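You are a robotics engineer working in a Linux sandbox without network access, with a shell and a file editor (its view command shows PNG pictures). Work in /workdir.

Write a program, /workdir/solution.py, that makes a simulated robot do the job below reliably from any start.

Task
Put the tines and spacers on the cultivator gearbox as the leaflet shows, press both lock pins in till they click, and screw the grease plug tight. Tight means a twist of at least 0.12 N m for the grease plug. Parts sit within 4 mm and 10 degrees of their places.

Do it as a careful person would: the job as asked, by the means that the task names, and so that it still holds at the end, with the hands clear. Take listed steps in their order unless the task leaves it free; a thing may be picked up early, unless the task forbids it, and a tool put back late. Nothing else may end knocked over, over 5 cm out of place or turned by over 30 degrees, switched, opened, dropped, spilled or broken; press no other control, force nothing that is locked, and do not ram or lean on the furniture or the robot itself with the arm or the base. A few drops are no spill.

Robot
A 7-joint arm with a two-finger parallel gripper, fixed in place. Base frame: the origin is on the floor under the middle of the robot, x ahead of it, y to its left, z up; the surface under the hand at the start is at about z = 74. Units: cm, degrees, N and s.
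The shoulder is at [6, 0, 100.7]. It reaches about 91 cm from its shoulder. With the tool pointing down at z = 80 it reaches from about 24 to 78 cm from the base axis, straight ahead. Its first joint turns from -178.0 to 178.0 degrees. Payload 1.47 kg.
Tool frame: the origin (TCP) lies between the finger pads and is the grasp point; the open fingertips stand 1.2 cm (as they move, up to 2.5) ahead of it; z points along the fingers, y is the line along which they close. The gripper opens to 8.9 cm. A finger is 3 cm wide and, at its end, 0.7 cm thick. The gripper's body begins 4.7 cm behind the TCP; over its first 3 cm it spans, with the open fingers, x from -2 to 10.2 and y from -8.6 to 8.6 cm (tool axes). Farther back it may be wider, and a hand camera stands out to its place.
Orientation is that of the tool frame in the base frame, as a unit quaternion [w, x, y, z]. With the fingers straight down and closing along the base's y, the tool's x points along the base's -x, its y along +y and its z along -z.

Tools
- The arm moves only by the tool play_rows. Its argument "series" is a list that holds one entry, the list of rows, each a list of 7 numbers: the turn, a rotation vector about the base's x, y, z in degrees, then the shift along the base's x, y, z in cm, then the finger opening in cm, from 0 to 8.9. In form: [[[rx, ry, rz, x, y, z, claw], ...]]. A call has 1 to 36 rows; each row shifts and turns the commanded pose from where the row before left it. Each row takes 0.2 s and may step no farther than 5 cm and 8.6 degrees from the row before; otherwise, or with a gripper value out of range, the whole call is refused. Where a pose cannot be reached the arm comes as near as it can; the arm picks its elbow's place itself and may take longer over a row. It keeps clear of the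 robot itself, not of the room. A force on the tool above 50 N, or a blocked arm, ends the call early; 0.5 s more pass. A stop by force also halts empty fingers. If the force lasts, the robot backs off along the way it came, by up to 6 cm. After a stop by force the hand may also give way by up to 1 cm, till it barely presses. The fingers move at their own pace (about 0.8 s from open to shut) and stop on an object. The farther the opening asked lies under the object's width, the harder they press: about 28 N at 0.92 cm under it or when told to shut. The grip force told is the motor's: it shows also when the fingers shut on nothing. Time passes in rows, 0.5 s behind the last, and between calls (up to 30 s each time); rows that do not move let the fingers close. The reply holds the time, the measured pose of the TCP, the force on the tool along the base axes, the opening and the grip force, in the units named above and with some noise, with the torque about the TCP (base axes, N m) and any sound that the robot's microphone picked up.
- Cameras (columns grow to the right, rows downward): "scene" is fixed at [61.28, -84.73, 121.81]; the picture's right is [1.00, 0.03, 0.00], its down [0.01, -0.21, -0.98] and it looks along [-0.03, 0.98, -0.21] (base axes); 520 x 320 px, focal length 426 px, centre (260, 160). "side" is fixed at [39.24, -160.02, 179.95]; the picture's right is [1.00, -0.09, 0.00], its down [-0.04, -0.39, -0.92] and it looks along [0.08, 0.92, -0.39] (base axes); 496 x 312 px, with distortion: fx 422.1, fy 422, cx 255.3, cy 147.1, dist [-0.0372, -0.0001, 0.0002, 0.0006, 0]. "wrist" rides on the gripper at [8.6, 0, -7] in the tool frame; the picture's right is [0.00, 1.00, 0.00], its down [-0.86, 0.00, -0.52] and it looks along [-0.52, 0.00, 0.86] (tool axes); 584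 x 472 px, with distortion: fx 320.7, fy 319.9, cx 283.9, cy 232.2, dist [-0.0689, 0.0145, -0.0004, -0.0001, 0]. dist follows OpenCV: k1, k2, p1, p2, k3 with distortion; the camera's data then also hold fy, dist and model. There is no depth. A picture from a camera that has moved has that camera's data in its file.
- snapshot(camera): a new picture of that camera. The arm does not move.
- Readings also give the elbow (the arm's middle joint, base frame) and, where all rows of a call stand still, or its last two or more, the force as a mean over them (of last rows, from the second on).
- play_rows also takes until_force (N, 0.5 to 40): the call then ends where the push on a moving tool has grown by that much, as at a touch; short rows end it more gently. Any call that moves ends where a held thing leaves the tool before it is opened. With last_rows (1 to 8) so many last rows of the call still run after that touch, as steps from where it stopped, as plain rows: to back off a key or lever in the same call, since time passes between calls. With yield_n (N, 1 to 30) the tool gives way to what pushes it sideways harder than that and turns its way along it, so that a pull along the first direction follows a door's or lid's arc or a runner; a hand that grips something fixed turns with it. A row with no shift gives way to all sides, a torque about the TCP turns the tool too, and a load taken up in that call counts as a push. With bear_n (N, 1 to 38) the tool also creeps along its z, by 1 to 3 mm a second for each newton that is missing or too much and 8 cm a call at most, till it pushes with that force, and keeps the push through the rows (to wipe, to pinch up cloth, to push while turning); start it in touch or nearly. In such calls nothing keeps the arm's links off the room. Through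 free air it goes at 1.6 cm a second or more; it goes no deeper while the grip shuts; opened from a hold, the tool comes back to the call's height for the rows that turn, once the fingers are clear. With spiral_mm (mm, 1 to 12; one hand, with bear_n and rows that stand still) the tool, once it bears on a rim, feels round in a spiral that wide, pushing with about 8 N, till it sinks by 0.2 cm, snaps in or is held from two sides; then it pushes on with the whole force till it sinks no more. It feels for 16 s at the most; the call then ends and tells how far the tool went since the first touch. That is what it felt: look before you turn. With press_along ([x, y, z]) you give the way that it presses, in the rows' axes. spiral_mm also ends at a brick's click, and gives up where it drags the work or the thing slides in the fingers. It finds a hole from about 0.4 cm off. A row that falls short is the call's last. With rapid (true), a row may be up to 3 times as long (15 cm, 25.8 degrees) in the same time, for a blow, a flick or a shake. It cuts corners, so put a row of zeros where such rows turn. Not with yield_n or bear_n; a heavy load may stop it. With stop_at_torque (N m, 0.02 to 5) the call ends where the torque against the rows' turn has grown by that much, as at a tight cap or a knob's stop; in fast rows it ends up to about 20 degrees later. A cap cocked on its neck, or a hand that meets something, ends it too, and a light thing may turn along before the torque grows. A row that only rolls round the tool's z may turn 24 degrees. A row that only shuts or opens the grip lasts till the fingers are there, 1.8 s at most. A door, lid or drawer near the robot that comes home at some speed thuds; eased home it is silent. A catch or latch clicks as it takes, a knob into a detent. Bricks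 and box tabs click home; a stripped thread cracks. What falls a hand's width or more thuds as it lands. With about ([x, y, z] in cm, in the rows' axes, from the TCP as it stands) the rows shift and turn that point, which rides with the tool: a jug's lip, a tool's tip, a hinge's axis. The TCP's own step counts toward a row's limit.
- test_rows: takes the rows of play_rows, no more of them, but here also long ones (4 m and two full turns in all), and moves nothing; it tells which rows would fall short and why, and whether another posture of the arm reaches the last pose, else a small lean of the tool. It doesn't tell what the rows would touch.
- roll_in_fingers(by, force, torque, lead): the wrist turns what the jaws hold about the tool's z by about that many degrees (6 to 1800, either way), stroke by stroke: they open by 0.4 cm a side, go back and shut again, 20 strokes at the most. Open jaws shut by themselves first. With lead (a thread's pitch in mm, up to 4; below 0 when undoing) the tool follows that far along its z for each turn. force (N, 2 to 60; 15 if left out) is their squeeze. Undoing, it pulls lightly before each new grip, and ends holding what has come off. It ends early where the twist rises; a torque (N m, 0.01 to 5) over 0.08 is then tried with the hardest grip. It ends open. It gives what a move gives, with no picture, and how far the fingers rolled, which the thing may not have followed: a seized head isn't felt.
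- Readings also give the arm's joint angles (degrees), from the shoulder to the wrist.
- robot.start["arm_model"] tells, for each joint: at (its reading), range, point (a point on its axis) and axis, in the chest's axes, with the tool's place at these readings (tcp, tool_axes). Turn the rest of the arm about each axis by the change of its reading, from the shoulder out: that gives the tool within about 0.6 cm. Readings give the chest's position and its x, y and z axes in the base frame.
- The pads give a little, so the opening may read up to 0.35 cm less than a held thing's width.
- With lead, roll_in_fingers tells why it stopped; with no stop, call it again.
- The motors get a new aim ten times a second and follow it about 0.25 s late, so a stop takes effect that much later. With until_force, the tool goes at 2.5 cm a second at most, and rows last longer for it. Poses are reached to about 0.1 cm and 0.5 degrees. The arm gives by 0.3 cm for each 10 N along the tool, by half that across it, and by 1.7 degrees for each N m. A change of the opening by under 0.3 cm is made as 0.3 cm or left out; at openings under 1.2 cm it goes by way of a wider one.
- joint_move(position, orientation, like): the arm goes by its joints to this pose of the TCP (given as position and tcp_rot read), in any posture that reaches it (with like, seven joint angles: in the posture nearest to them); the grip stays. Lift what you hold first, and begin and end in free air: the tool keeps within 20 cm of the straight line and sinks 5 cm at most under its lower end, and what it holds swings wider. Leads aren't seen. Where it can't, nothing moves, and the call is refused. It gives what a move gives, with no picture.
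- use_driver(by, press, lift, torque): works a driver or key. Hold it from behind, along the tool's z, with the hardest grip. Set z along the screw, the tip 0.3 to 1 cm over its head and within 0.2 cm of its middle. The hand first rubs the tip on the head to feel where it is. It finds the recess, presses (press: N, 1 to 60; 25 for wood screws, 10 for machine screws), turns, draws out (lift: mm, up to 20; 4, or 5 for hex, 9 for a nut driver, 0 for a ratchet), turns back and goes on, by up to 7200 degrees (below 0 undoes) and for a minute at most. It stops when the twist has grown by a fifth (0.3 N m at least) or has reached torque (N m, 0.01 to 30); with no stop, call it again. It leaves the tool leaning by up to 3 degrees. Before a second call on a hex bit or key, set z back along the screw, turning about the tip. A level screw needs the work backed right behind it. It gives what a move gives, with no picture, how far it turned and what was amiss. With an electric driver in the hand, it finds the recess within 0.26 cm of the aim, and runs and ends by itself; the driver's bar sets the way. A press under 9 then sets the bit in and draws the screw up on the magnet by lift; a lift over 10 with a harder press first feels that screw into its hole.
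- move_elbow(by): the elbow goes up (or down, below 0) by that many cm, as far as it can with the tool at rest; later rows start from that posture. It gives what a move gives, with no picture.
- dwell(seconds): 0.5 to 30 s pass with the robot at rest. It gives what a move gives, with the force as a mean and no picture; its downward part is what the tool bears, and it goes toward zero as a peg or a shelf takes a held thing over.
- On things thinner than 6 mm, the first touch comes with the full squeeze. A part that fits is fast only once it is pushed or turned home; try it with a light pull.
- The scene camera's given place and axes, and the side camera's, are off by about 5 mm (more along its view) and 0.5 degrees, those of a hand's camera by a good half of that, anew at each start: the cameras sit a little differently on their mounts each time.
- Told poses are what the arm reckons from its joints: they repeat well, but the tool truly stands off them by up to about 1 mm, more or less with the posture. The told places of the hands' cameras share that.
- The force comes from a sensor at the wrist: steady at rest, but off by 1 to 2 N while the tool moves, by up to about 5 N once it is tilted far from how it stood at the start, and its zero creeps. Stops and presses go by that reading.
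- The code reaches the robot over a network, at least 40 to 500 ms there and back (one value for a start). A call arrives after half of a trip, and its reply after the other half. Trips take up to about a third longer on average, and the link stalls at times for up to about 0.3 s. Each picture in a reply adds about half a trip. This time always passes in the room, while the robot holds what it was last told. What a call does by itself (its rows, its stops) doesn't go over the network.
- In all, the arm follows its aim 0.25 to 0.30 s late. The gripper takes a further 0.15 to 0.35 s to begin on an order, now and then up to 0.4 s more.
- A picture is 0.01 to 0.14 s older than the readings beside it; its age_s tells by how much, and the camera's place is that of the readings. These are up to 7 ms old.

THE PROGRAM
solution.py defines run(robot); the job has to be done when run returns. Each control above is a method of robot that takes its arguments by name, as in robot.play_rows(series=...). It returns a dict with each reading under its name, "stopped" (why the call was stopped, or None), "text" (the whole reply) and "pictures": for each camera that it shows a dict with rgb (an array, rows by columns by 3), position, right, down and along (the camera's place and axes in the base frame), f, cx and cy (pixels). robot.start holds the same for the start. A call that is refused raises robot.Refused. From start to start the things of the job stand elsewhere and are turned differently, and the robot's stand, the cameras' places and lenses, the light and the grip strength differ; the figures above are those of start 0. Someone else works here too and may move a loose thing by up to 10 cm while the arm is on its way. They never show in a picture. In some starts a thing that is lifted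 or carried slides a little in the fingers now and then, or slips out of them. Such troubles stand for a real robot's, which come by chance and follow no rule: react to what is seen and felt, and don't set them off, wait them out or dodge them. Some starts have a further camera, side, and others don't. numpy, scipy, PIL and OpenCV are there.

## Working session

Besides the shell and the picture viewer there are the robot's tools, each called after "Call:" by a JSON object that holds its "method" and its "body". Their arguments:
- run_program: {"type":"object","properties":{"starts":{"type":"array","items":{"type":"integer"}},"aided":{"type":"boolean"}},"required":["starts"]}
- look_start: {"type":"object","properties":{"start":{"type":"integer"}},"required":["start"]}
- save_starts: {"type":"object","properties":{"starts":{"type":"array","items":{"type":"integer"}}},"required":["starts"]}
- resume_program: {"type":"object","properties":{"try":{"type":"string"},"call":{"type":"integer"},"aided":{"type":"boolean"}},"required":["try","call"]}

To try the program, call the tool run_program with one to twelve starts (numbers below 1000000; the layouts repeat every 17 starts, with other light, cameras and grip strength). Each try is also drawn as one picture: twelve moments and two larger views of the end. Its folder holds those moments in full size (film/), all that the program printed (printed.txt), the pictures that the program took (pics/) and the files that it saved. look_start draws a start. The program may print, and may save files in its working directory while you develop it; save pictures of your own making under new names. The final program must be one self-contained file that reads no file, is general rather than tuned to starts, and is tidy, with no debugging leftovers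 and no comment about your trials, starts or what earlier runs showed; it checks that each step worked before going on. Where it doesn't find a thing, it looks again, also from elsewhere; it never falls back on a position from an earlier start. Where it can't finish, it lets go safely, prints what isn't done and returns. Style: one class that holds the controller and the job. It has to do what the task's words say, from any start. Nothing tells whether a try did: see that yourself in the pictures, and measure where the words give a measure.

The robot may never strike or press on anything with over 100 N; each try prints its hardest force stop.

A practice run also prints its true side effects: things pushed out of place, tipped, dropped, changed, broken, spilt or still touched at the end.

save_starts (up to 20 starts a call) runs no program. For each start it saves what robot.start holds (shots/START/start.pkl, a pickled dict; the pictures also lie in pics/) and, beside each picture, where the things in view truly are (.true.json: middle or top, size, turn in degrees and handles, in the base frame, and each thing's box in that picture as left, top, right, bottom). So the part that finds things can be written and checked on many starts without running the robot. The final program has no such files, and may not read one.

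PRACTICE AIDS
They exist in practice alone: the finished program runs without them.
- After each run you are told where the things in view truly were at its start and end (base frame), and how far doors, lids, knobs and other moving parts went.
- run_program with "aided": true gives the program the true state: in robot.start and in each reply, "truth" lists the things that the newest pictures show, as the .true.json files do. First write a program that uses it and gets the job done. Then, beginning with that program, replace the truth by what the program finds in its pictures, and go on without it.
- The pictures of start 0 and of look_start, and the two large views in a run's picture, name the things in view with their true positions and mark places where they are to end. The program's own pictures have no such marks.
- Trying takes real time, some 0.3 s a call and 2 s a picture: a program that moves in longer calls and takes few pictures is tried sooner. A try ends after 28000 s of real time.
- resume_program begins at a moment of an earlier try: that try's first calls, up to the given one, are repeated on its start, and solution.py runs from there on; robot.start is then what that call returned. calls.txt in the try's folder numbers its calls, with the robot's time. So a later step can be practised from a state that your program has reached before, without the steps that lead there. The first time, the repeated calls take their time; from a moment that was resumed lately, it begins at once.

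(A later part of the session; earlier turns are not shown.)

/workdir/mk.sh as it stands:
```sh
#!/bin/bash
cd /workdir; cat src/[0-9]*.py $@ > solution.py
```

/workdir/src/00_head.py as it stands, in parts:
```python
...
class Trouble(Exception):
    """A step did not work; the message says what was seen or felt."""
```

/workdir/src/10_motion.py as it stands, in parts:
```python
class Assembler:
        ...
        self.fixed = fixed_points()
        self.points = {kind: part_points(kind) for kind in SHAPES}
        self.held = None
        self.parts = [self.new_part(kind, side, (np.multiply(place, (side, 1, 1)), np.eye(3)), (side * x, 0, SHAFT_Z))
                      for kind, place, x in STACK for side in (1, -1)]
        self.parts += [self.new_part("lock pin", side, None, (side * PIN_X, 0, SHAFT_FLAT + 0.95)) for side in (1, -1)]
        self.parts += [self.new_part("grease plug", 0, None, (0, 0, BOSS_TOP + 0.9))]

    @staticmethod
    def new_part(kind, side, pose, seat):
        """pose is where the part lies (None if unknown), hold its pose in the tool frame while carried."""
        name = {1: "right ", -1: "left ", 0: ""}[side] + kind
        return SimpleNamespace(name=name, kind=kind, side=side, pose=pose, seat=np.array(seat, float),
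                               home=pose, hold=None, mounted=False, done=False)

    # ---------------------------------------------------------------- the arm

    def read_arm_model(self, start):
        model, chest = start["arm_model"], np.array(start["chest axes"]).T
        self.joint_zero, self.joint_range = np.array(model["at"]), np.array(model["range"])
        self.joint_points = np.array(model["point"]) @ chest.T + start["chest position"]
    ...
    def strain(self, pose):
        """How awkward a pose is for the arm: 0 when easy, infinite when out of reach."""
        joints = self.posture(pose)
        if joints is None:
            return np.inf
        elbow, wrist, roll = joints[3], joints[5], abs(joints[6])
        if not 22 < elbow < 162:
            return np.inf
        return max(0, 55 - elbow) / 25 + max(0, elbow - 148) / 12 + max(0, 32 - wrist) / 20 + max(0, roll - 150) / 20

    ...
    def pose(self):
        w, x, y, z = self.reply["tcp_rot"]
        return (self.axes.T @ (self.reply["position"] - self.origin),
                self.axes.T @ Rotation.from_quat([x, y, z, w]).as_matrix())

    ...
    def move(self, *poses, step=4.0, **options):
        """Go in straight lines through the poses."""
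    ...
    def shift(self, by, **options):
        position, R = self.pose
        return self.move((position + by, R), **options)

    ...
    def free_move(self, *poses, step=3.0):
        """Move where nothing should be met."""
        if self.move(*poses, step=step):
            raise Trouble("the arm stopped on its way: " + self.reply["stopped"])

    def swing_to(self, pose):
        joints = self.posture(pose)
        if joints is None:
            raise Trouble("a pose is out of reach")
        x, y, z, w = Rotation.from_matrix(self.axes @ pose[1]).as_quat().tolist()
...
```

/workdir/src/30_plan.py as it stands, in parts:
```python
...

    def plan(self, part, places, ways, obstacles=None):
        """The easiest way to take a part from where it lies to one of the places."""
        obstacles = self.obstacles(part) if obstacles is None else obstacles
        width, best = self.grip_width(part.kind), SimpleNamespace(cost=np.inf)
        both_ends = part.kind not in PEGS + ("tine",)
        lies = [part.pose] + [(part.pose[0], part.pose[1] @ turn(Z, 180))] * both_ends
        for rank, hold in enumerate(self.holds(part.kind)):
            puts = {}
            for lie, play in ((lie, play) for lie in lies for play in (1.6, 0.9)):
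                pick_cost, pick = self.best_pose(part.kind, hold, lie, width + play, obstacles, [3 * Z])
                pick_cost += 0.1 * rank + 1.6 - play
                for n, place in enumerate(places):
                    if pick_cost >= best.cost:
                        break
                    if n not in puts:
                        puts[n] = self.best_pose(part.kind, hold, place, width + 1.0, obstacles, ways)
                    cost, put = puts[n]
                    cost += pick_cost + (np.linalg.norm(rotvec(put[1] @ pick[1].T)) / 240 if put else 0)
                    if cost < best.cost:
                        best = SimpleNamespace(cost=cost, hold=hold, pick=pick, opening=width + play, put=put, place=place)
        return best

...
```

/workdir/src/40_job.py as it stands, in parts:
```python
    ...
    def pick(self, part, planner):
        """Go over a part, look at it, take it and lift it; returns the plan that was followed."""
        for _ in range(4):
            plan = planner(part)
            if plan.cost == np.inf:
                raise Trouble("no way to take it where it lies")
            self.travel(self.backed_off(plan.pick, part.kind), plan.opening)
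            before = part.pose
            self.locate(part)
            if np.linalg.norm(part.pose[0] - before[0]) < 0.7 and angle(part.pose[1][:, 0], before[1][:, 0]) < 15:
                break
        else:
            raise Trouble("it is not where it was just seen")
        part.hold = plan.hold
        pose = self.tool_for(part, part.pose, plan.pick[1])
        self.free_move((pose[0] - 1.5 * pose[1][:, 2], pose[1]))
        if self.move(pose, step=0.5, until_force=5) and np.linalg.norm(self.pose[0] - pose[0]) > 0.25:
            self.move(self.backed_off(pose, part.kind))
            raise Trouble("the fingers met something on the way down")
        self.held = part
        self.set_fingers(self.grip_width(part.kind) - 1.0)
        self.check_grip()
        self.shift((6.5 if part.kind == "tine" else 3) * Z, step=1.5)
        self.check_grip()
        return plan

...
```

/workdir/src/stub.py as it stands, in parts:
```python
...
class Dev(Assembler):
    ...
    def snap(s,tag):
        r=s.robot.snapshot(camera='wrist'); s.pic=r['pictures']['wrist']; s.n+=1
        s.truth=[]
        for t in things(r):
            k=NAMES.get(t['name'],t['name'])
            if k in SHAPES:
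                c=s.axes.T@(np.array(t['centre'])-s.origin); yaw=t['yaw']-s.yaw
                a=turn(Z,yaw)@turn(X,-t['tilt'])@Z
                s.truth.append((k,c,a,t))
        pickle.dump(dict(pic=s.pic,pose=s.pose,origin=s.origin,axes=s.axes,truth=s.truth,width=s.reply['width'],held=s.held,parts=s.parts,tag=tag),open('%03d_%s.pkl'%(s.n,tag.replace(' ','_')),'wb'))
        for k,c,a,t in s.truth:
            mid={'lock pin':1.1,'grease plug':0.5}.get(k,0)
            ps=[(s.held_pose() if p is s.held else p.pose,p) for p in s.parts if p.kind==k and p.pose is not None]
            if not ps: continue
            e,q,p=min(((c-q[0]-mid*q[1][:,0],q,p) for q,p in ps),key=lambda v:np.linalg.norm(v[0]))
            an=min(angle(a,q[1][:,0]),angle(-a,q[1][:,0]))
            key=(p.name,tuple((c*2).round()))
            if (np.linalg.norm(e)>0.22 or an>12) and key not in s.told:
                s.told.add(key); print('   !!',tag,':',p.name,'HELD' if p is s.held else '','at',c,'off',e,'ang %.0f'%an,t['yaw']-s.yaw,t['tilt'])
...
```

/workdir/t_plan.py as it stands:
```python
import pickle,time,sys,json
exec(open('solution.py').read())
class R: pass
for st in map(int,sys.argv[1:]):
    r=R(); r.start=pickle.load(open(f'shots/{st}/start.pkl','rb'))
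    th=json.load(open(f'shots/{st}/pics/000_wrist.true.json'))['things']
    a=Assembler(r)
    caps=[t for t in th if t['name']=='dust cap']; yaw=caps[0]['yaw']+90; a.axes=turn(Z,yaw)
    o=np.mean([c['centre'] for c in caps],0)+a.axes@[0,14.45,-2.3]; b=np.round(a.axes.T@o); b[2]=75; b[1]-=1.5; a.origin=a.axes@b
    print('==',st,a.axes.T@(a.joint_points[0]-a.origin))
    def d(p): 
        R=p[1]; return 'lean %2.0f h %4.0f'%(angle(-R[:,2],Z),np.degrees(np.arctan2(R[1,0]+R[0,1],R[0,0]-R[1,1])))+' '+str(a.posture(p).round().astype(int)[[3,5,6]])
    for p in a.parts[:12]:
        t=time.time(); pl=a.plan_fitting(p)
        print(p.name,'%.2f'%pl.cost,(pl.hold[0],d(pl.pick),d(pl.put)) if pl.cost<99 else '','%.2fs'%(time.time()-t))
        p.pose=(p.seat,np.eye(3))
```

```bash
cd /workdir; for d in $(ls -d runs/* | tail -1); do echo $d; cut -c1-170 $d/printed.txt; done
```

```text
runs/013_start0
right lock pin [  5.74 -10.83   0.6 ] [-0.5  -0.87  0.  ]
left lock pin [ -7.65 -17.27   0.6 ] [ 0.74 -0.67 -0.  ]
grease plug [ -1.81 -17.65   1.6 ] [-0. -0. -1.]
  19.9 right lock pin picked cost 1.3 c [  5.73 -10.86   3.59] lean 0 h -120 F [-0.1 -0.2 -0.5] w 1.3 j [  50   24    4  113   -2   43 -140] 
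  48.5 left lock pin picked cost 2.0 c [ -7.77 -17.29   3.62] lean 0 h 138 F [-0.   0.1 -0.8] w 1.3 j [ 58  21  14 119  -8  41 -17] 
  79.2 right dust cap picked cost 0.4 c [ 18.53 -12.96   5.29] lean 0 h -0 F [-0.3  0.7 -0.3] w 4.57 j [ 44  19  -5 119   2  42  83] 
  85.6 right dust cap on c [15.08 -0.06 10.96] lean 0 h -0 F [ 0.1 -0.1 -0.4] w 4.57 j [46 37 -3 81  2 63 87] 
  91.0 right dust cap home c [ 3.57  0.   10.99] lean 0 h -0 F [ 5.  -0.5 -0.3] w 4.57 j [55 38 -2 78  1 64 98] 
 107.8 left dust cap picked cost 0.5 c [-18.5  -12.96   5.33] lean 0 h 180 F [ 0.1  0.  -0.6] w 4.57 j [ 77  35   2  93  -2  51 -55] 
 115.6 left dust cap on c [-15.09  -0.    11.06] lean 10 h 180 F [ 0.   0.  -0.5] w 4.57 j [ 72  45   0  70  -6  57 -60] 
 121.0 left dust cap home c [-3.59  0.   11.12] lean 10 h -180 F [-4.7  0.8 -0.3] w 4.57 j [ 64  35  -1  87  -3  49 -71] 
   !! left left dust cap : left dust cap  at [-3.65  0.03 10.9 ] off [-0.06  0.02 -0.22] ang 0 90.0 90
 137.9 right short spacer picked cost 2.0 c [ 24.55 -12.99   4.26] lean 0 h -0 F [ 0.  -0.3 -0.7] w 2.66 j [ 32  21   0 118   0  42  78] 
 144.6 right short spacer on c [15.27  0.01 11.01] lean 0 h 0 F [ 0.3  0.1 -1. ] w 2.66 j [41 37  3 80 -2 63 89] 
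 149.6 right short spacer home c [ 5.01  0.03 10.99] lean 0 h -0 F [ 6.4 -1.1 -0.2] w 2.66 j [50 38  4 78 -3 64 99] 
 166.7 left short spacer picked cost 1.7 c [-24.45 -13.03   4.35] lean 10 h -180 F [ 0.4  0.2 -1.2] w 2.66 j [ 85  37   0  93 -10  42 -43] 
 172.9 left short spacer on c [-15.21   0.03  11.03] lean 10 h -180 F [ 0.2 -0.2 -0.7] w 2.66 j [ 72  44   0  70  -5  57 -60] 
 177.9 left short spacer home c [-4.95  0.03 11.14] lean 10 h -180 F [-3.4  0.7 -0.7] w 2.66 j [ 64  35   0  86  -4  50 -69] 
   !! left left short spacer : left short spacer  at [-5.06  0.03 10.9 ] off [-0.11  0.   -0.24] ang 0 -90.0 90
 191.5 right tine picked cost 0.4 c [27.57  2.37 14.02] lean 0 h 90 F [ 0.4 -0.6 -4.5] w 0.29 j [ 43  46 -18  57  13  79 -17] 
   !! lifted right tine : right tine HELD at [27.54  2.5  14.2 ] off [-0.03  0.13  0.18] ang 4 94.0 90
 198.0 right tine on c [15.68 -0.01 10.99] lean 0 h 90 F [ 0.4  0.1 -3.6] w 0.29 j [ 56  36 -18  79  12  67  -8] 
 202.4 right tine home c [ 6.99  0.01 11.04] lean 0 h 90 F [ 5.   0.4 -3.3] w 0.29 j [ 63  37 -16  77  10  67   1] 
 217.2 left tine picked cost 1.8 c [-27.44   2.25  12.18] lean 19 h 90 F [ 0.  -0.1 -3.5] w 0.29 j [ 83  69 -11  24   0  72  36] 
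 218.9  TROUBLE the fingers read 1.55 cm, they do not hold it c [-19.56  -0.05  15.97] lean 20 h 91 F [-7.1  0.9 -1.7] w 1.55 j [ 83  40 -12  77  -1  46  31] 
time_s: 218.9
position: [26.79, 68.6, 90.97]
tcp_rot: [-0.078, 0.908, 0.383, 0.153]
wrist_force: [-4.4, 5.7, -1.7]
wrist_torque: [0.45, 0.35, 0.24]
width: 1.55
grasp_force: 28.5
joint angles: [83.3, 4
   !! trouble : left tine  at [-22.46   0.59  11.5 ] off [ 5.04 -1.81  3.85] ang 85 173.0 134
```

```bash
cd /workdir; python - <<'EOF'
s=open('src/10_motion.py').read()
s=s.replace("if not 22 < elbow < 162:","if not 38 < elbow < 162:").replace("max(0, 55 - elbow) / 25","max(0, 58 - elbow) / 20")
s=s.replace('''        if self.move(*poses, step=step):
            raise Trouble("the arm stopped on its way: " + self.reply["stopped"])
''','''        if self.move(*poses, step=step):
            raise Trouble("the arm stopped on its way: " + self.reply["stopped"])
        if np.linalg.norm(self.pose[0] - poses[-1][0]) > 0.6:
            self.move(poses[-1], step=1.0, until_force=10)
        if np.linalg.norm(self.pose[0] - poses[-1][0]) > 0.6:
            raise Trouble("the arm fell short of a pose")
''')
open('src/10_motion.py','w').write(s)
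s=open('src/30_plan.py').read()
s=s.replace("width + play, obstacles, [3 * Z])","width + play, obstacles, [self.lift(part.kind)])")
s=s.replace('''    def plan(self''','''    @staticmethod
    def lift(kind):
        return (5.5 if kind == "tine" else 3.0) * Z

    def plan(self''')
open('src/30_plan.py','w').write(s)
s=open('src/40_job.py').read()
s=s.replace('''        self.shift((6.5 if part.kind == "tine" else 3) * Z, step=1.5)
''','''        self.free_move((pose[0] + self.lift(part.kind), pose[1]), step=1.5)
''')
open('src/40_job.py','w').write(s)
s=open('src/stub.py').read()
s=s.replace("np.linalg.norm(e)>0.22 or an>12","np.linalg.norm(e)>0.3 or an>14")
open('src/stub.py','w').write(s)
EOF
./mk.sh src/stub.py; python t_plan.py 0 1 2 5 15 | grep -E "==|tine|collar" | cut -c1-150
```

```text
== 0 [ 14.24 -63.26  25.7 ]
right tine 0.51 (array([-0.  ,  0.  ,  4.31]), 'lean  0 h   90 [ 66  68 -11]', 'lean  0 h   90 [77 67  7]') 0.08s
left tine 3.42 (array([1.63, 0.  , 4.31]), 'lean 41 h   90 [85 22 72]', 'lean 41 h   90 [117   6  77]') 0.15s
right tine 0.53 (array([-0.87,  0.  ,  4.31]), 'lean 10 h   90 [ 74  54 -21]', 'lean 10 h   90 [93 49  2]') 0.07s
left tine 2.76 (array([1.63, 0.  , 4.31]), 'lean 41 h   90 [60 36 69]', 'lean 41 h   90 [113   9  73]') 0.17s
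right end collar 0.63 (array([-1.1 ,  0.  ,  1.65]), 'lean 10 h   -0 [101  50  54]', 'lean 10 h    0 [80 64 81]') 0.13s
left end collar 1.47 (array([-1.1 ,  0.  ,  1.65]), 'lean 10 h   -0 [ 64  53 129]', 'lean 22 h  178 [ 78  50 -47]') 0.23s
== 1 [  9.23 -63.26  25.72]
right tine 0.53 (array([-0.87,  0.  ,  4.31]), 'lean 10 h   90 [ 79  52 -18]', 'lean 10 h   90 [93 49  2]') 0.05s
left tine 0.98 (array([-1.63,  0.  ,  4.31]), 'lean 19 h   90 [59 52 37]', 'lean 19 h   90 [98 37 20]') 0.10s
right tine 0.53 (array([-0.87,  0.  ,  4.31]), 'lean 10 h   90 [ 66  58 -25]', 'lean 10 h   90 [93 49 -3]') 0.07s
left tine 3.11 (array([1.63, 0.  , 4.31]), 'lean 41 h   90 [76 28 71]', 'lean 41 h   90 [117   6  77]') 0.15s
right end collar 0.63 (array([-1.1 ,  0.  ,  1.65]), 'lean 10 h   -0 [93 54 51]', 'lean 10 h    0 [78 65 77]') 0.08s
left end collar 1.47 (array([-1.1 ,  0.  ,  1.65]), 'lean 10 h   -0 [ 78  47 125]', 'lean 14 h  179 [ 73  60 -58]') 0.13s
== 2 [  9.25 -58.23  25.71]
right tine 0.38 (array([-0.  ,  0.  ,  4.31]), 'lean  0 h   90 [ 81  62 -17]', 'lean  0 h   90 [95 60  2]') 0.06s
left tine 0.53 (array([-0.87,  0.  ,  4.31]), 'lean 10 h   90 [65 59 35]', 'lean 10 h   90 [101  47  18]') 0.07s
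right tine 0.38 (array([-0.  ,  0.  ,  4.31]), 'lean  0 h   90 [ 68  67 -24]', 'lean  0 h   90 [95 61 -3]') 0.05s
left tine 1.51 (array([-1.63,  0.  ,  4.31]), 'lean 19 h   90 [51 58 45]', 'lean 19 h   90 [106  36  29]') 0.11s
right end collar 0.63 (array([-1.1 ,  0.  ,  1.65]), 'lean 10 h   -0 [104  50  48]', 'lean 10 h    0 [94 59 75]') 0.08s
left end collar 0.92 (array([-1.1 ,  0.  ,  1.65]), 'lean 10 h  180 [ 57  72 -39]', 'lean 10 h  180 [ 74  70 -61]') 0.08s
== 5 [ -5.74 -63.26  25.68]
right tine 0.77 (array([-1.63,  0.  ,  4.31]), 'lean 19 h   90 [ 68  48 -34]', 'lean 19 h   90 [100  36 -16]') 0.08s
left tine 0.53 (array([-0.87,  0.  ,  4.31]), 'lean 10 h   90 [74 54 21]', 'lean 10 h   90 [93 49  1]') 0.05s
right tine 3.61 (array([1.63, 0.  , 4.31]), 'lean 41 h   90 [ 84  23 -71]', 'lean 41 h   90 [120   1 -72]') 0.13s
left tine 0.77 (array([-1.63,  0.  ,  4.31]), 'lean 19 h   90 [74 45 33]', 'lean 19 h   90 [103  35   9]') 0.08s
right end collar 1.37 (array([-1.1 ,  0.  ,  1.65]), 'lean 10 h   -0 [52 73 44]', 'lean 14 h    1 [79 57 60]') 0.18s
left end collar 0.63 (array([-1.1 ,  0.  ,  1.65]), 'lean 10 h  180 [ 86  58 -49]', 'lean 10 h  180 [ 75  67 -74]') 0.08s
== 15 [-10.   -61.51  25.7 ]
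right tine 0.77 (array([-1.63,  0.  ,  4.31]), 'lean 19 h   90 [ 65  50 -38]', 'lean 19 h   90 [102  36 -22]') 0.08s
left tine 0.38 (array([-0.  ,  0.  ,  4.31]), 'lean  0 h   90 [69 67 15]', 'lean  0 h   90 [84 64 -3]') 0.06s
right tine 2.97 (array([1.63, 0.  , 4.31]), 'lean 41 h   90 [ 78  28 -74]', 'lean 41 h   90 [119   9 -84]') 0.16s
left tine 0.53 (array([-0.87,  0.  ,  4.31]), 'lean 10 h   90 [74 54 26]', 'lean 10 h   90 [98 48  3]') 0.06s
right end collar 1.47 (array([-1.1 ,  0.  ,  1.65]), 'lean 10 h  180 [  81   45 -126]', 'lean 14 h    1 [77 59 56]') 0.21s
left end collar 0.63 (array([-1.1 ,  0.  ,  1.65]), 'lean 10 h  180 [ 98  52 -50]', 'lean 10 h  180 [ 84  63 -77]') 0.08s
```

Call:
{"method": "run_program", "body": {"starts": [0,1,2], "aided": true}}

```text
start 0: the program ran to its end; ended at 267 s after 183 calls; force stops 0; side effects: none; picture: runs/014_start0/film.png
truly, at the start (base frame, cm): dust cap middle [18.4, 58.7, 77.3], turned -135.0 degrees; short spacer middle [14.2, 63.0, 76.3], turned -135.0 degrees; star tine middle [22.9, 76.0, 82.7], turned 45.0 degrees; long spacer middle [9.4, 67.7, 76.3], turned -135.0 degrees; star tine middle [16.5, 82.3, 82.7], turned 45.0 degrees; end collar middle [4.8, 72.4, 76.7], turned -135.0 degrees; dust cap middle [44.6, 32.6, 77.3], turned -135.0 degrees; short spacer middle [48.8, 28.3, 76.3], turned -135.0 degrees; star tine middle [61.8, 37.1, 82.7], turned 45.0 degrees; long spacer middle [53.6, 23.6, 76.3], turned -135.0 degrees; star tine middle [68.2, 30.7, 82.7], turned 45.0 degrees; end collar middle [58.2, 18.9, 76.7], turned -135.0 degrees; lock pin middle [23.1, 46.9, 75.6], turned 3.0 degrees; lock pin middle [36.0, 42.8, 75.6], turned 105.0 degrees; grease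 plug middle [26.9, 43.6, 76.1], turned -127.0 degrees; cultivator gearbox middle [41.7, 55.9, 83.6], turned -45.0 degrees
truly, at the end (base frame, cm): dust cap middle [38.1, 57.4, 85.9], turned 45.0 degrees; star tine middle [35.6, 59.8, 85.9], turned 45.0 degrees; long spacer middle [9.4, 67.7, 76.3], turned -135.0 degrees; star tine middle [16.5, 82.3, 82.7], turned 45.0 degrees; end collar middle [4.8, 72.4, 76.7], turned -135.0 degrees; dust cap middle [43.2, 52.3, 85.9], turned -135.0 degrees; short spacer middle [44.2, 51.3, 85.9], turned 45.0 degrees; star tine middle [45.6, 49.9, 85.9], turned -83.0 degrees; long spacer middle [47.5, 48.0, 85.9], turned -135.0 degrees; star tine middle [68.2, 30.7, 82.7], turned 45.0 degrees; end collar middle [58.2, 18.9, 76.7], turned -135.0 degrees; lock pin middle [26.8, 48.7, 75.6], turned 105.0 degrees; lock pin middle [34.7, 41.0, 75.6], turned -75.0 degrees; grease plug middle [26.9, 43.6, 76.1], turned -127.0 degrees; cultivator gearbox middle [41.7, 55.9, 83.6], turned -45.0 degrees; tine kit board middle [39.2, 53.4, 78.3], turned -45.0 degrees
 [-15.1   -0.07  11.05] lean 10 h -180 F [ 0.2 -0.2 -0.6] w 4.57 j [ 72  44   0  71  -5  56 -60] 
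 123.0 left dust cap home c [-3.61 -0.09 11.04] lean 10 h -180 F [-6.3  2.2 -1.4] w 4.57 j [ 62  34   0  88  -4  48 -70] 
 139.7 right short spacer picked cost 2.0 c [ 24.48 -13.     4.31] lean 0 h -0 F [ 0.1 -0.1 -1. ] w 2.66 j [ 32  21   0 118   0  41  78] 
 149.5 right short spacer on c [15.2  -0.01 10.95] lean 0 h 0 F [ 0.3 -0.3 -0.6] w 2.66 j [41 37  3 80 -2 63 89] 
 154.5 right short spacer home c [ 5.06 -0.   10.95] lean 0 h -0 F [ 4.2 -0.5  0.3] w 2.66 j [50 38  4 78 -3 64 99] 
 171.2 left short spacer picked cost 1.7 c [-24.42 -12.98   4.32] lean 10 h 180 F [ 0.1  0.  -0.8] w 2.66 j [ 86  37  -1  93  -9  42 -44] 
 177.5 left short spacer on c [-15.22  -0.06  11.02] lean 10 h -180 F [ 0.3  0.1 -0.5] w 2.66 j [ 71  44   1  71  -6  56 -60] 
 182.6 left short spacer home c [-5.08 -0.08 11.05] lean 10 h -179 F [-4.  -0.1 -0.5] w 2.66 j [ 64  35   0  86  -3  49 -70] 
 197.0 right tine picked cost 0.5 c [27.52  2.42 13.02] lean 0 h 90 F [ 0.2  0.4 -3.7] w 0.29 j [ 42  46 -16  58  12  78 -17] 
 203.8 right tine on c [15.61  0.02 10.91] lean 0 h 90 F [ 0.2 -0.2 -3.6] w 0.29 j [ 56  36 -17  79  11  67  -7] 
 208.2 right tine home c [ 6.96 -0.01 10.94] lean 0 h 90 F [ 4.5  0.2 -3.2] w 0.29 j [ 62  37 -15  77   9  67   2] 
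 224.1 left tine picked cost 3.4 c [-27.56   2.26  13.11] lean 41 h 90 F [-0.   0.1 -3.9] w 0.29 j [101  42 -24  86 -24  25  61] 
 230.5 left tine on c [-15.67  -0.01  10.99] lean 41 h 90 F [ 0.   0.  -3.5] w 0.29 j [103  30 -33 111 -34   9  65] 
 235.0 left tine home c [-7.   -0.05 11.  ] lean 41 h 91 F [-4.2  2.3 -5. ] w 0.29 j [ 98  25 -37 121 -38   0  61] 
 251.4 right long spacer picked cost 0.5 c [ 31.24 -13.06   4.37] lean 0 h -0 F [-0.1  0.1 -1.9] w 2.66 j [ 25  24   0 113   0  43  70] 
 258.5 right long spacer on c [15.91  0.01 10.98] lean 0 h -0 F [ 0.2 -0.1 -1.3] w 2.66 j [40 37  3 80 -2 63 89] 
 261.9 right long spacer home c [ 9.75  0.05 11.  ] lean 1 h -0 F [ 6.4  0.1 -0.9] w 2.66 j [46 37  4 80 -3 63 95] 
   !! left right long spacer : right tine  at [ 6.96  0.03 10.9 ] off [-0.04  0.03 -0.1 ] ang 52 -38.0 90
 267.0  TROUBLE a pose is out of reach c [10.3   0.02 27.96] lean 0 h -0 F [ 0.1 -0.4 -0.2] w 3.67 j [46 36  4 57 -2 88 95] 
time_s: 267.0
position: [47.96, 47.53, 102.96]
tcp_rot: [0.0, 0.923, -0.386, -0.001]
wrist_force: [-0.2, -0.3, -0.2]
wrist_torque: [0.05, -0.04, -0.02]
width: 3.67
grasp_force: 0.0
joint angles: [46.1

start 1: the program ran to its end; ended at 5 s after 5 calls; force stops 0; side effects: none; picture: runs/014_start1/film.png
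truly, at the start (base frame, cm): dust cap middle [22.0, 55.2, 77.3], turned -135.0 degrees; short spacer middle [17.7, 59.4, 76.3], turned -135.0 degrees; star tine middle [26.5, 72.4, 82.7], turned 45.0 degrees; long spacer middle [13.0, 64.2, 76.3], turned -135.0 degrees; star tine middle [20.1, 78.8, 82.7], turned 45.0 degrees; end collar middle [8.3, 68.8, 76.7], turned -135.0 degrees; dust cap middle [48.1, 29.0, 77.3], turned -135.0 degrees; short spacer middle [52.4, 24.8, 76.3], turned -135.0 degrees; star tine middle [65.4, 33.5, 82.7], turned 45.0 degrees; long spacer middle [57.1, 20.1, 76.3], turned -135.0 degrees; star tine middle [71.7, 27.2, 82.7], turned 45.0 degrees; end collar middle [61.8, 15.4, 76.7], turned -135.0 degrees; lock pin middle [25.5, 46.6, 75.6], turned -15.0 degrees; lock pin middle [37.1, 43.7, 75.6], turned 9.0 degrees; grease plug middle [40.0, 31.5, 76.1], turned -133.0 degrees
truly, at the end (base frame, cm): dust cap middle [22.0, 55.2, 77.3], turned -135.0 degrees; short spacer middle [17.7, 59.4, 76.3], turned -135.0 degrees; star tine middle [26.5, 72.4, 82.7], turned 45.0 degrees; long spacer middle [13.0, 64.2, 76.3], turned -135.0 degrees; star tine middle [20.1, 78.8, 82.7], turned 45.0 degrees; end collar middle [8.3, 68.8, 76.7], turned -135.0 degrees; dust cap middle [48.1, 29.0, 77.3], turned -135.0 degrees; short spacer middle [52.4, 24.8, 76.3], turned -135.0 degrees; star tine middle [65.4, 33.5, 82.7], turned 45.0 degrees; long spacer middle [57.1, 20.1, 76.3], turned -135.0 degrees; star tine middle [71.7, 27.2, 82.7], turned 45.0 degrees; end collar middle [61.8, 15.4, 76.7], turned -135.0 degrees; lock pin middle [25.5, 46.6, 75.6], turned -15.0 degrees; lock pin middle [37.1, 43.7, 75.6], turned 9.0 degrees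; grease plug middle [40.0, 31.5, 76.1], turned -133.0 degrees; cultivator gearbox middle [45.3, 52.3, 83.6], turned -45.0 degrees
right lock pin [  1.22 -11.01   0.6 ] [-0.81  0.59  0.  ]
left lock pin [ -9.37 -17.47   0.6 ] [-0.5   0.87  0.  ]
grease plug [ 11.01 -16.94   1.6 ] [-0. -0. -1.]
   4.6  TROUBLE no way to take it where it lies c [ -0.04 -16.1   36.01] lean 25 h 90 F [ 0.1 -0.2  0. ] w 8.89 j [ 58 -18   1 121  -7  53  16] 
time_s: 4.6
position: [32.78, 39.91, 111.01]
tcp_rot: [-0.082, 0.901, 0.373, 0.204]
wrist_force: [-0.1, -0.2, 0.0]
wrist_torque: [0.02, -0.03, 0.01]
width: 8.89
grasp_force: 0.1
joint angles: [57.8, -

start 2: the program ran to its end; ended at 376 s after 240 calls; force stops 0; side effects: none; picture: runs/014_start2/film.png
truly, at the start (base frame, cm): dust cap middle [18.4, 51.7, 77.3], turned -135.0 degrees; short spacer middle [14.2, 55.9, 76.3], turned -135.0 degrees; star tine middle [22.9, 68.9, 82.7], turned 45.0 degrees; long spacer middle [9.4, 60.6, 76.3], turned -135.0 degrees; star tine middle [16.5, 75.3, 82.7], turned 45.0 degrees; end collar middle [4.8, 65.3, 76.7], turned -135.0 degrees; dust cap middle [44.6, 25.5, 77.3], turned -135.0 degrees; short spacer middle [48.8, 21.3, 76.3], turned -135.0 degrees; star tine middle [61.8, 30.0, 82.7], turned 45.0 degrees; long spacer middle [53.6, 16.5, 76.3], turned -135.0 degrees; star tine middle [68.2, 23.7, 82.7], turned 45.0 degrees; end collar middle [58.2, 11.9, 76.7], turned -135.0 degrees; lock pin middle [26.8, 40.8, 75.6], turned 99.0 degrees; lock pin middle [35.7, 29.1, 75.6], turned 123.0 degrees; grease plug middle [31.3, 32.8, 76.1], turned 103.0 degrees
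truly, at the end (base frame, cm): dust cap middle [38.1, 50.3, 85.9], turned -135.0 degrees; short spacer middle [37.1, 51.3, 85.9], turned -135.0 degrees; star tine middle [35.7, 52.7, 85.9], turned 45.0 degrees; long spacer middle [33.8, 54.6, 85.9], turned -135.0 degrees; star tine middle [31.9, 56.5, 85.9], turned -136.0 degrees; end collar middle [4.8, 65.3, 76.7], turned -135.0 degrees; dust cap middle [43.2, 45.2, 85.9], turned -135.0 degrees; short spacer middle [44.2, 44.2, 85.9], turned -135.0 degrees; star tine middle [45.6, 42.8, 85.9], turned -19.0 degrees; long spacer middle [47.5, 40.9, 85.9], turned 45.0 degrees; star tine middle [49.4, 39.0, 85.9], turned 16.0 degrees; end collar middle [50.6, 37.8, 85.9], turned -135.0 degrees; lock pin middle [26.8, 40.8, 75.6], turned 99.0 degrees; lock pin middle [34.7, 34.0, 75.6], turned -75.0 degrees; grease plug middle [31.3, 32.8, 76.1], turned 103.0 degrees; cultivator gearbox middle [41.7, 48.8, 83.6], turned -45.0 degrees
[ 45  23 -28 118  16  42  52] 
 253.7 right long spacer on c [15.88 -0.03 10.94] lean 0 h 0 F [ 0.1  0.3 -0.2] w 2.69 j [ 58  30 -25  95  14  58  73] 
 257.3 right long spacer home c [ 9.66 -0.05 10.98] lean 0 h 0 F [ 5.7  1.1 -0.3] w 2.69 j [ 63  28 -23  97  12  57  80] 
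   !! left right long spacer : right tine  at [ 6.98  0.01 10.9 ] off [-0.02  0.01 -0.1 ] ang 15 75.0 90
 275.0 left long spacer picked cost 0.5 c [-31.28 -13.04   4.37] lean 0 h -180 F [ 0.2  0.2 -0.4] w 2.69 j [ 86  38   2  90  -2  52 -46] 
 284.7 left long spacer on c [-15.97  -0.04  10.96] lean 0 h -180 F [0.2 0.5 1.3] w 2.69 j [ 69  38   0  78   0  64 -66] 
 288.2 left long spacer home c [-9.72 -0.06 10.98] lean 1 h -180 F [-5.7  1.8 -0.3] w 2.69 j [ 64  33   0  87   1  60 -72] 
 304.1 right tine picked cost 0.4 c [36.54  2.41 13.13] lean 0 h 90 F [ 0.1 -0.1 -3.1] w 0.29 j [ 33  45 -22  62  15  76 -31] 
   !! lifted right tine : right tine HELD at [36.54  2.55 13.4 ] off [-0.    0.15  0.27] ang 7 83.0 90
 312.1 right tine on c [15.63 -0.01 10.97] lean 0 h 90 F [ 0.3  0.1 -2.8] w 0.29 j [ 55  27 -20  94  10  61 -13] 
 314.4 right tine home c [12.39 -0.05 10.99] lean 0 h 90 F [ 6.2 -0.6 -2.7] w 0.29 j [ 58  26 -19  95   9  61  -8] 
 332.5 left tine picked cost 1.5 c [-36.57   2.38  13.29] lean 19 h 90 F [ 0.3  0.1 -2.6] w 0.29 j [ 89  58 -10  40  -4  67  42] 
 341.4 left tine on c [-15.55   0.05  11.02] lean 19 h 90 F [ 0.2 -0.1 -2.7] w 0.29 j [ 81  24 -13 102  -4  36  28] 
 343.8 left tine home c [-12.33   0.    10.99] lean 19 h 90 F [-3.5 -0.6 -2.9] w 0.29 j [ 78  22 -13 106  -4  35  25] 
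   !! left left tine : left tine  at [-7.02  0.01 10.9 ] off [-0.02  0.01 -0.1 ] ang 72 198.0 90
 360.1 right end collar picked cost 0.6 c [ 37.77 -13.08   4.71] lean 10 h 0 F [ 0.2 -0.8 -0.3] w 3.36 j [ 40  35 -36 102  32  60  33] 
 369.5 right end collar on c [14.91 -0.01 11.02] lean 10 h 0 F [ 0.  -1.6  0.3] w 3.36 j [ 60  34 -33  92  30  65  62] 
 370.9 right end collar home c [13.94  0.02 10.98] lean 10 h 0 F [ 4.  -1.3 -0.4] w 3.36 j [ 62  33 -33  92  30  65  64] 
   !! left right end collar : right tine  at [12.35  0.01 10.9 ] off [-0.05  0.01 -0.1 ] ang 29 61.0 90
 375.4  TROUBLE a pose is out of reach c [15.92  0.11 27.91] lean 10 h 0 F [-0.2 -0.6 -0.4] w 4.37 j [ 58  28 -34  74  24  86  70] 
time_s: 375.4
position: [52.0, 36.55, 102.91]
tcp_rot: [-0.031, 0.921, -0.38, -0.078]
wrist_force: [-0.6, -0.3, -0.4]
wrist_torque: [0.06, -0.05, 0.0]
width: 4.37
grasp_force: 0.1
joint angles: [58.4,
```

```bash
cd /workdir; for d in $(ls -d runs/* | tail -3); do echo $d; grep -vE " on c| home c" $d/printed.txt | cut -c1-150; done
```

```text
runs/014_start0
right lock pin [  5.74 -10.83   0.6 ] [-0.5  -0.87  0.  ]
left lock pin [ -7.65 -17.27   0.6 ] [ 0.74 -0.67 -0.  ]
grease plug [ -1.81 -17.65   1.6 ] [-0. -0. -1.]
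  20.5 right lock pin picked cost 1.3 c [  5.71 -10.86   3.6 ] lean 0 h -120 F [-0.1  0.1 -0.3] w 1.3 j [  53   24    1  114   -1   43 -140] 
  49.2 left lock pin picked cost 2.0 c [ -7.61 -17.27   3.61] lean 0 h 138 F [ 0.1 -0.2 -0.7] w 1.3 j [ 57  21  14 119  -7  41 -17] 
  82.1 right dust cap picked cost 0.4 c [ 18.51 -13.02   5.32] lean 0 h -0 F [ 0.2 -0.1 -0.4] w 4.57 j [ 44  19  -5 119   3  42  82] 
 111.1 left dust cap picked cost 0.5 c [-18.6  -13.     5.32] lean 0 h 180 F [ 0.3  0.1 -0.5] w 4.57 j [ 76  36   4  93  -3  52 -54] 
 139.7 right short spacer picked cost 2.0 c [ 24.48 -13.     4.31] lean 0 h -0 F [ 0.1 -0.1 -1. ] w 2.66 j [ 32  21   0 118   0  41  78] 
 171.2 left short spacer picked cost 1.7 c [-24.42 -12.98   4.32] lean 10 h 180 F [ 0.1  0.  -0.8] w 2.66 j [ 86  37  -1  93  -9  42 -44] 
 197.0 right tine picked cost 0.5 c [27.52  2.42 13.02] lean 0 h 90 F [ 0.2  0.4 -3.7] w 0.29 j [ 42  46 -16  58  12  78 -17] 
 224.1 left tine picked cost 3.4 c [-27.56   2.26  13.11] lean 41 h 90 F [-0.   0.1 -3.9] w 0.29 j [101  42 -24  86 -24  25  61] 
 251.4 right long spacer picked cost 0.5 c [ 31.24 -13.06   4.37] lean 0 h -0 F [-0.1  0.1 -1.9] w 2.66 j [ 25  24   0 113   0  43  70] 
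   !! left right long spacer : right tine  at [ 6.96  0.03 10.9 ] off [-0.04  0.03 -0.1 ] ang 52 -38.0 90
 267.0  TROUBLE a pose is out of reach c [10.3   0.02 27.96] lean 0 h -0 F [ 0.1 -0.4 -0.2] w 3.67 j [46 36  4 57 -2 88 95] 
time_s: 267.0
position: [47.96, 47.53, 102.96]
tcp_rot: [0.0, 0.923, -0.386, -0.001]
wrist_force: [-0.2, -0.3, -0.2]
wrist_torque: [0.05, -0.04, -0.02]
width: 3.67
grasp_force: 0.0
joint angles: [46.1
runs/014_start1
right lock pin [  1.22 -11.01   0.6 ] [-0.81  0.59  0.  ]
left lock pin [ -9.37 -17.47   0.6 ] [-0.5   0.87  0.  ]
grease plug [ 11.01 -16.94   1.6 ] [-0. -0. -1.]
   4.6  TROUBLE no way to take it where it lies c [ -0.04 -16.1   36.01] lean 25 h 90 F [ 0.1 -0.2  0. ] w 8.89 j [ 58 -18   1 121  -7  53  16] 
time_s: 4.6
position: [32.78, 39.91, 111.01]
tcp_rot: [-0.082, 0.901, 0.373, 0.204]
wrist_force: [-0.1, -0.2, 0.0]
wrist_torque: [0.02, -0.03, 0.01]
width: 8.89
grasp_force: 0.1
joint angles: [57.8, -
runs/014_start2
right lock pin [  9.9 -15.6   0.6] [-0.21 -0.98  0.  ]
left lock pin [ -5.55 -15.59   0.6 ] [ 0.59  0.81 -0.  ]
grease plug [  3.94 -17.17   1.6 ] [-0. -0. -1.]
  17.4 right lock pin picked cost 3.1 c [  9.94 -15.64   3.63] lean 0 h 78 F [-0.1  0.1 -0.2] w 1.27 j [ 48   6  -4 139   1  35  11] 
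  53.5 right dust cap picked cost 0.4 c [ 18.55 -13.01   5.35] lean 0 h 0 F [ 0.2 -0.1  0. ] w 4.56 j [ 34  12  -1 129   0  39  77] 
  88.1 left dust cap picked cost 0.4 c [-18.55 -12.99   5.28] lean 0 h 180 F [ 0.2  0.2 -0.2] w 4.56 j [ 75  24   2 112  -2  44 -56] 
 120.4 right short spacer picked cost 2.0 c [ 24.47 -13.04   4.44] lean 0 h -0 F [ 0.5 -0.1 -0.1] w 2.69 j [ 34  16  -8 126   4  39  68] 
 153.2 left short spacer picked cost 1.8 c [-24.46 -13.06   4.2 ] lean 10 h 180 F [ 0.1  0.1 -0.4] w 2.69 j [ 84  26   1 113 -11  35 -42] 
 181.3 right tine picked cost 0.4 c [27.58  2.4  13.14] lean 0 h 90 F [-0.2  0.1 -3. ] w 0.29 j [ 41  36 -18  76  11  70 -23] 
 214.0 left tine picked cost 0.5 c [-27.49   2.36  13.04] lean 10 h 90 F [ 0.5  0.1 -3.1] w 0.29 j [81 46 -6 59  0 67 32] 
   !! lifted left tine : left tine HELD at [-27.6    2.48  13.3 ] off [-0.11  0.12  0.26] ang 8 98.0 90
 242.1 right long spacer picked cost 0.5 c [ 31.2  -12.9    4.37] lean 0 h -0 F [ 0.4  0.2 -0.2] w 2.69 j [ 45  23 -28 118  16  42  52] 
   !! left right long spacer : right tine  at [ 6.98  0.01 10.9 ] off [-0.02  0.01 -0.1 ] ang 15 75.0 90
 275.0 left long spacer picked cost 0.5 c [-31.28 -13.04   4.37] lean 0 h -180 F [ 0.2  0.2 -0.4] w 2.69 j [ 86  38   2  90  -2  52 -46] 
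 304.1 right tine picked cost 0.4 c [36.54  2.41 13.13] lean 0 h 90 F [ 0.1 -0.1 -3.1] w 0.29 j [ 33  45 -22  62  15  76 -31] 
   !! lifted right tine : right tine HELD at [36.54  2.55 13.4 ] off [-0.    0.15  0.27] ang 7 83.0 90
 332.5 left tine picked cost 1.5 c [-36.57   2.38  13.29] lean 19 h 90 F [ 0.3  0.1 -2.6] w 0.29 j [ 89  58 -10  40  -4  67  42] 
   !! left left tine : left tine  at [-7.02  0.01 10.9 ] off [-0.02  0.01 -0.1 ] ang 72 198.0 90
 360.1 right end collar picked cost 0.6 c [ 37.77 -13.08   4.71] lean 10 h 0 F [ 0.2 -0.8 -0.3] w 3.36 j [ 40  35 -36 102  32  60  33] 
   !! left right end collar : right tine  at [12.35  0.01 10.9 ] off [-0.05  0.01 -0.1 ] ang 29 61.0 90
 375.4  TROUBLE a pose is out of reach c [15.92  0.11 27.91] lean 10 h 0 F [-0.2 -0.6 -0.4] w 4.37 j [ 58  28 -34  74  24  86  70] 
time_s: 375.4
position: [52.0, 36.55, 102.91]
tcp_rot: [-0.031, 0.921, -0.38, -0.078]
wrist_force: [-0.6, -0.3, -0.4]
wrist_torque: [0.06, -0.05, 0.0]
width: 4.37
grasp_force: 0.1
joint angles: [58.4,
```

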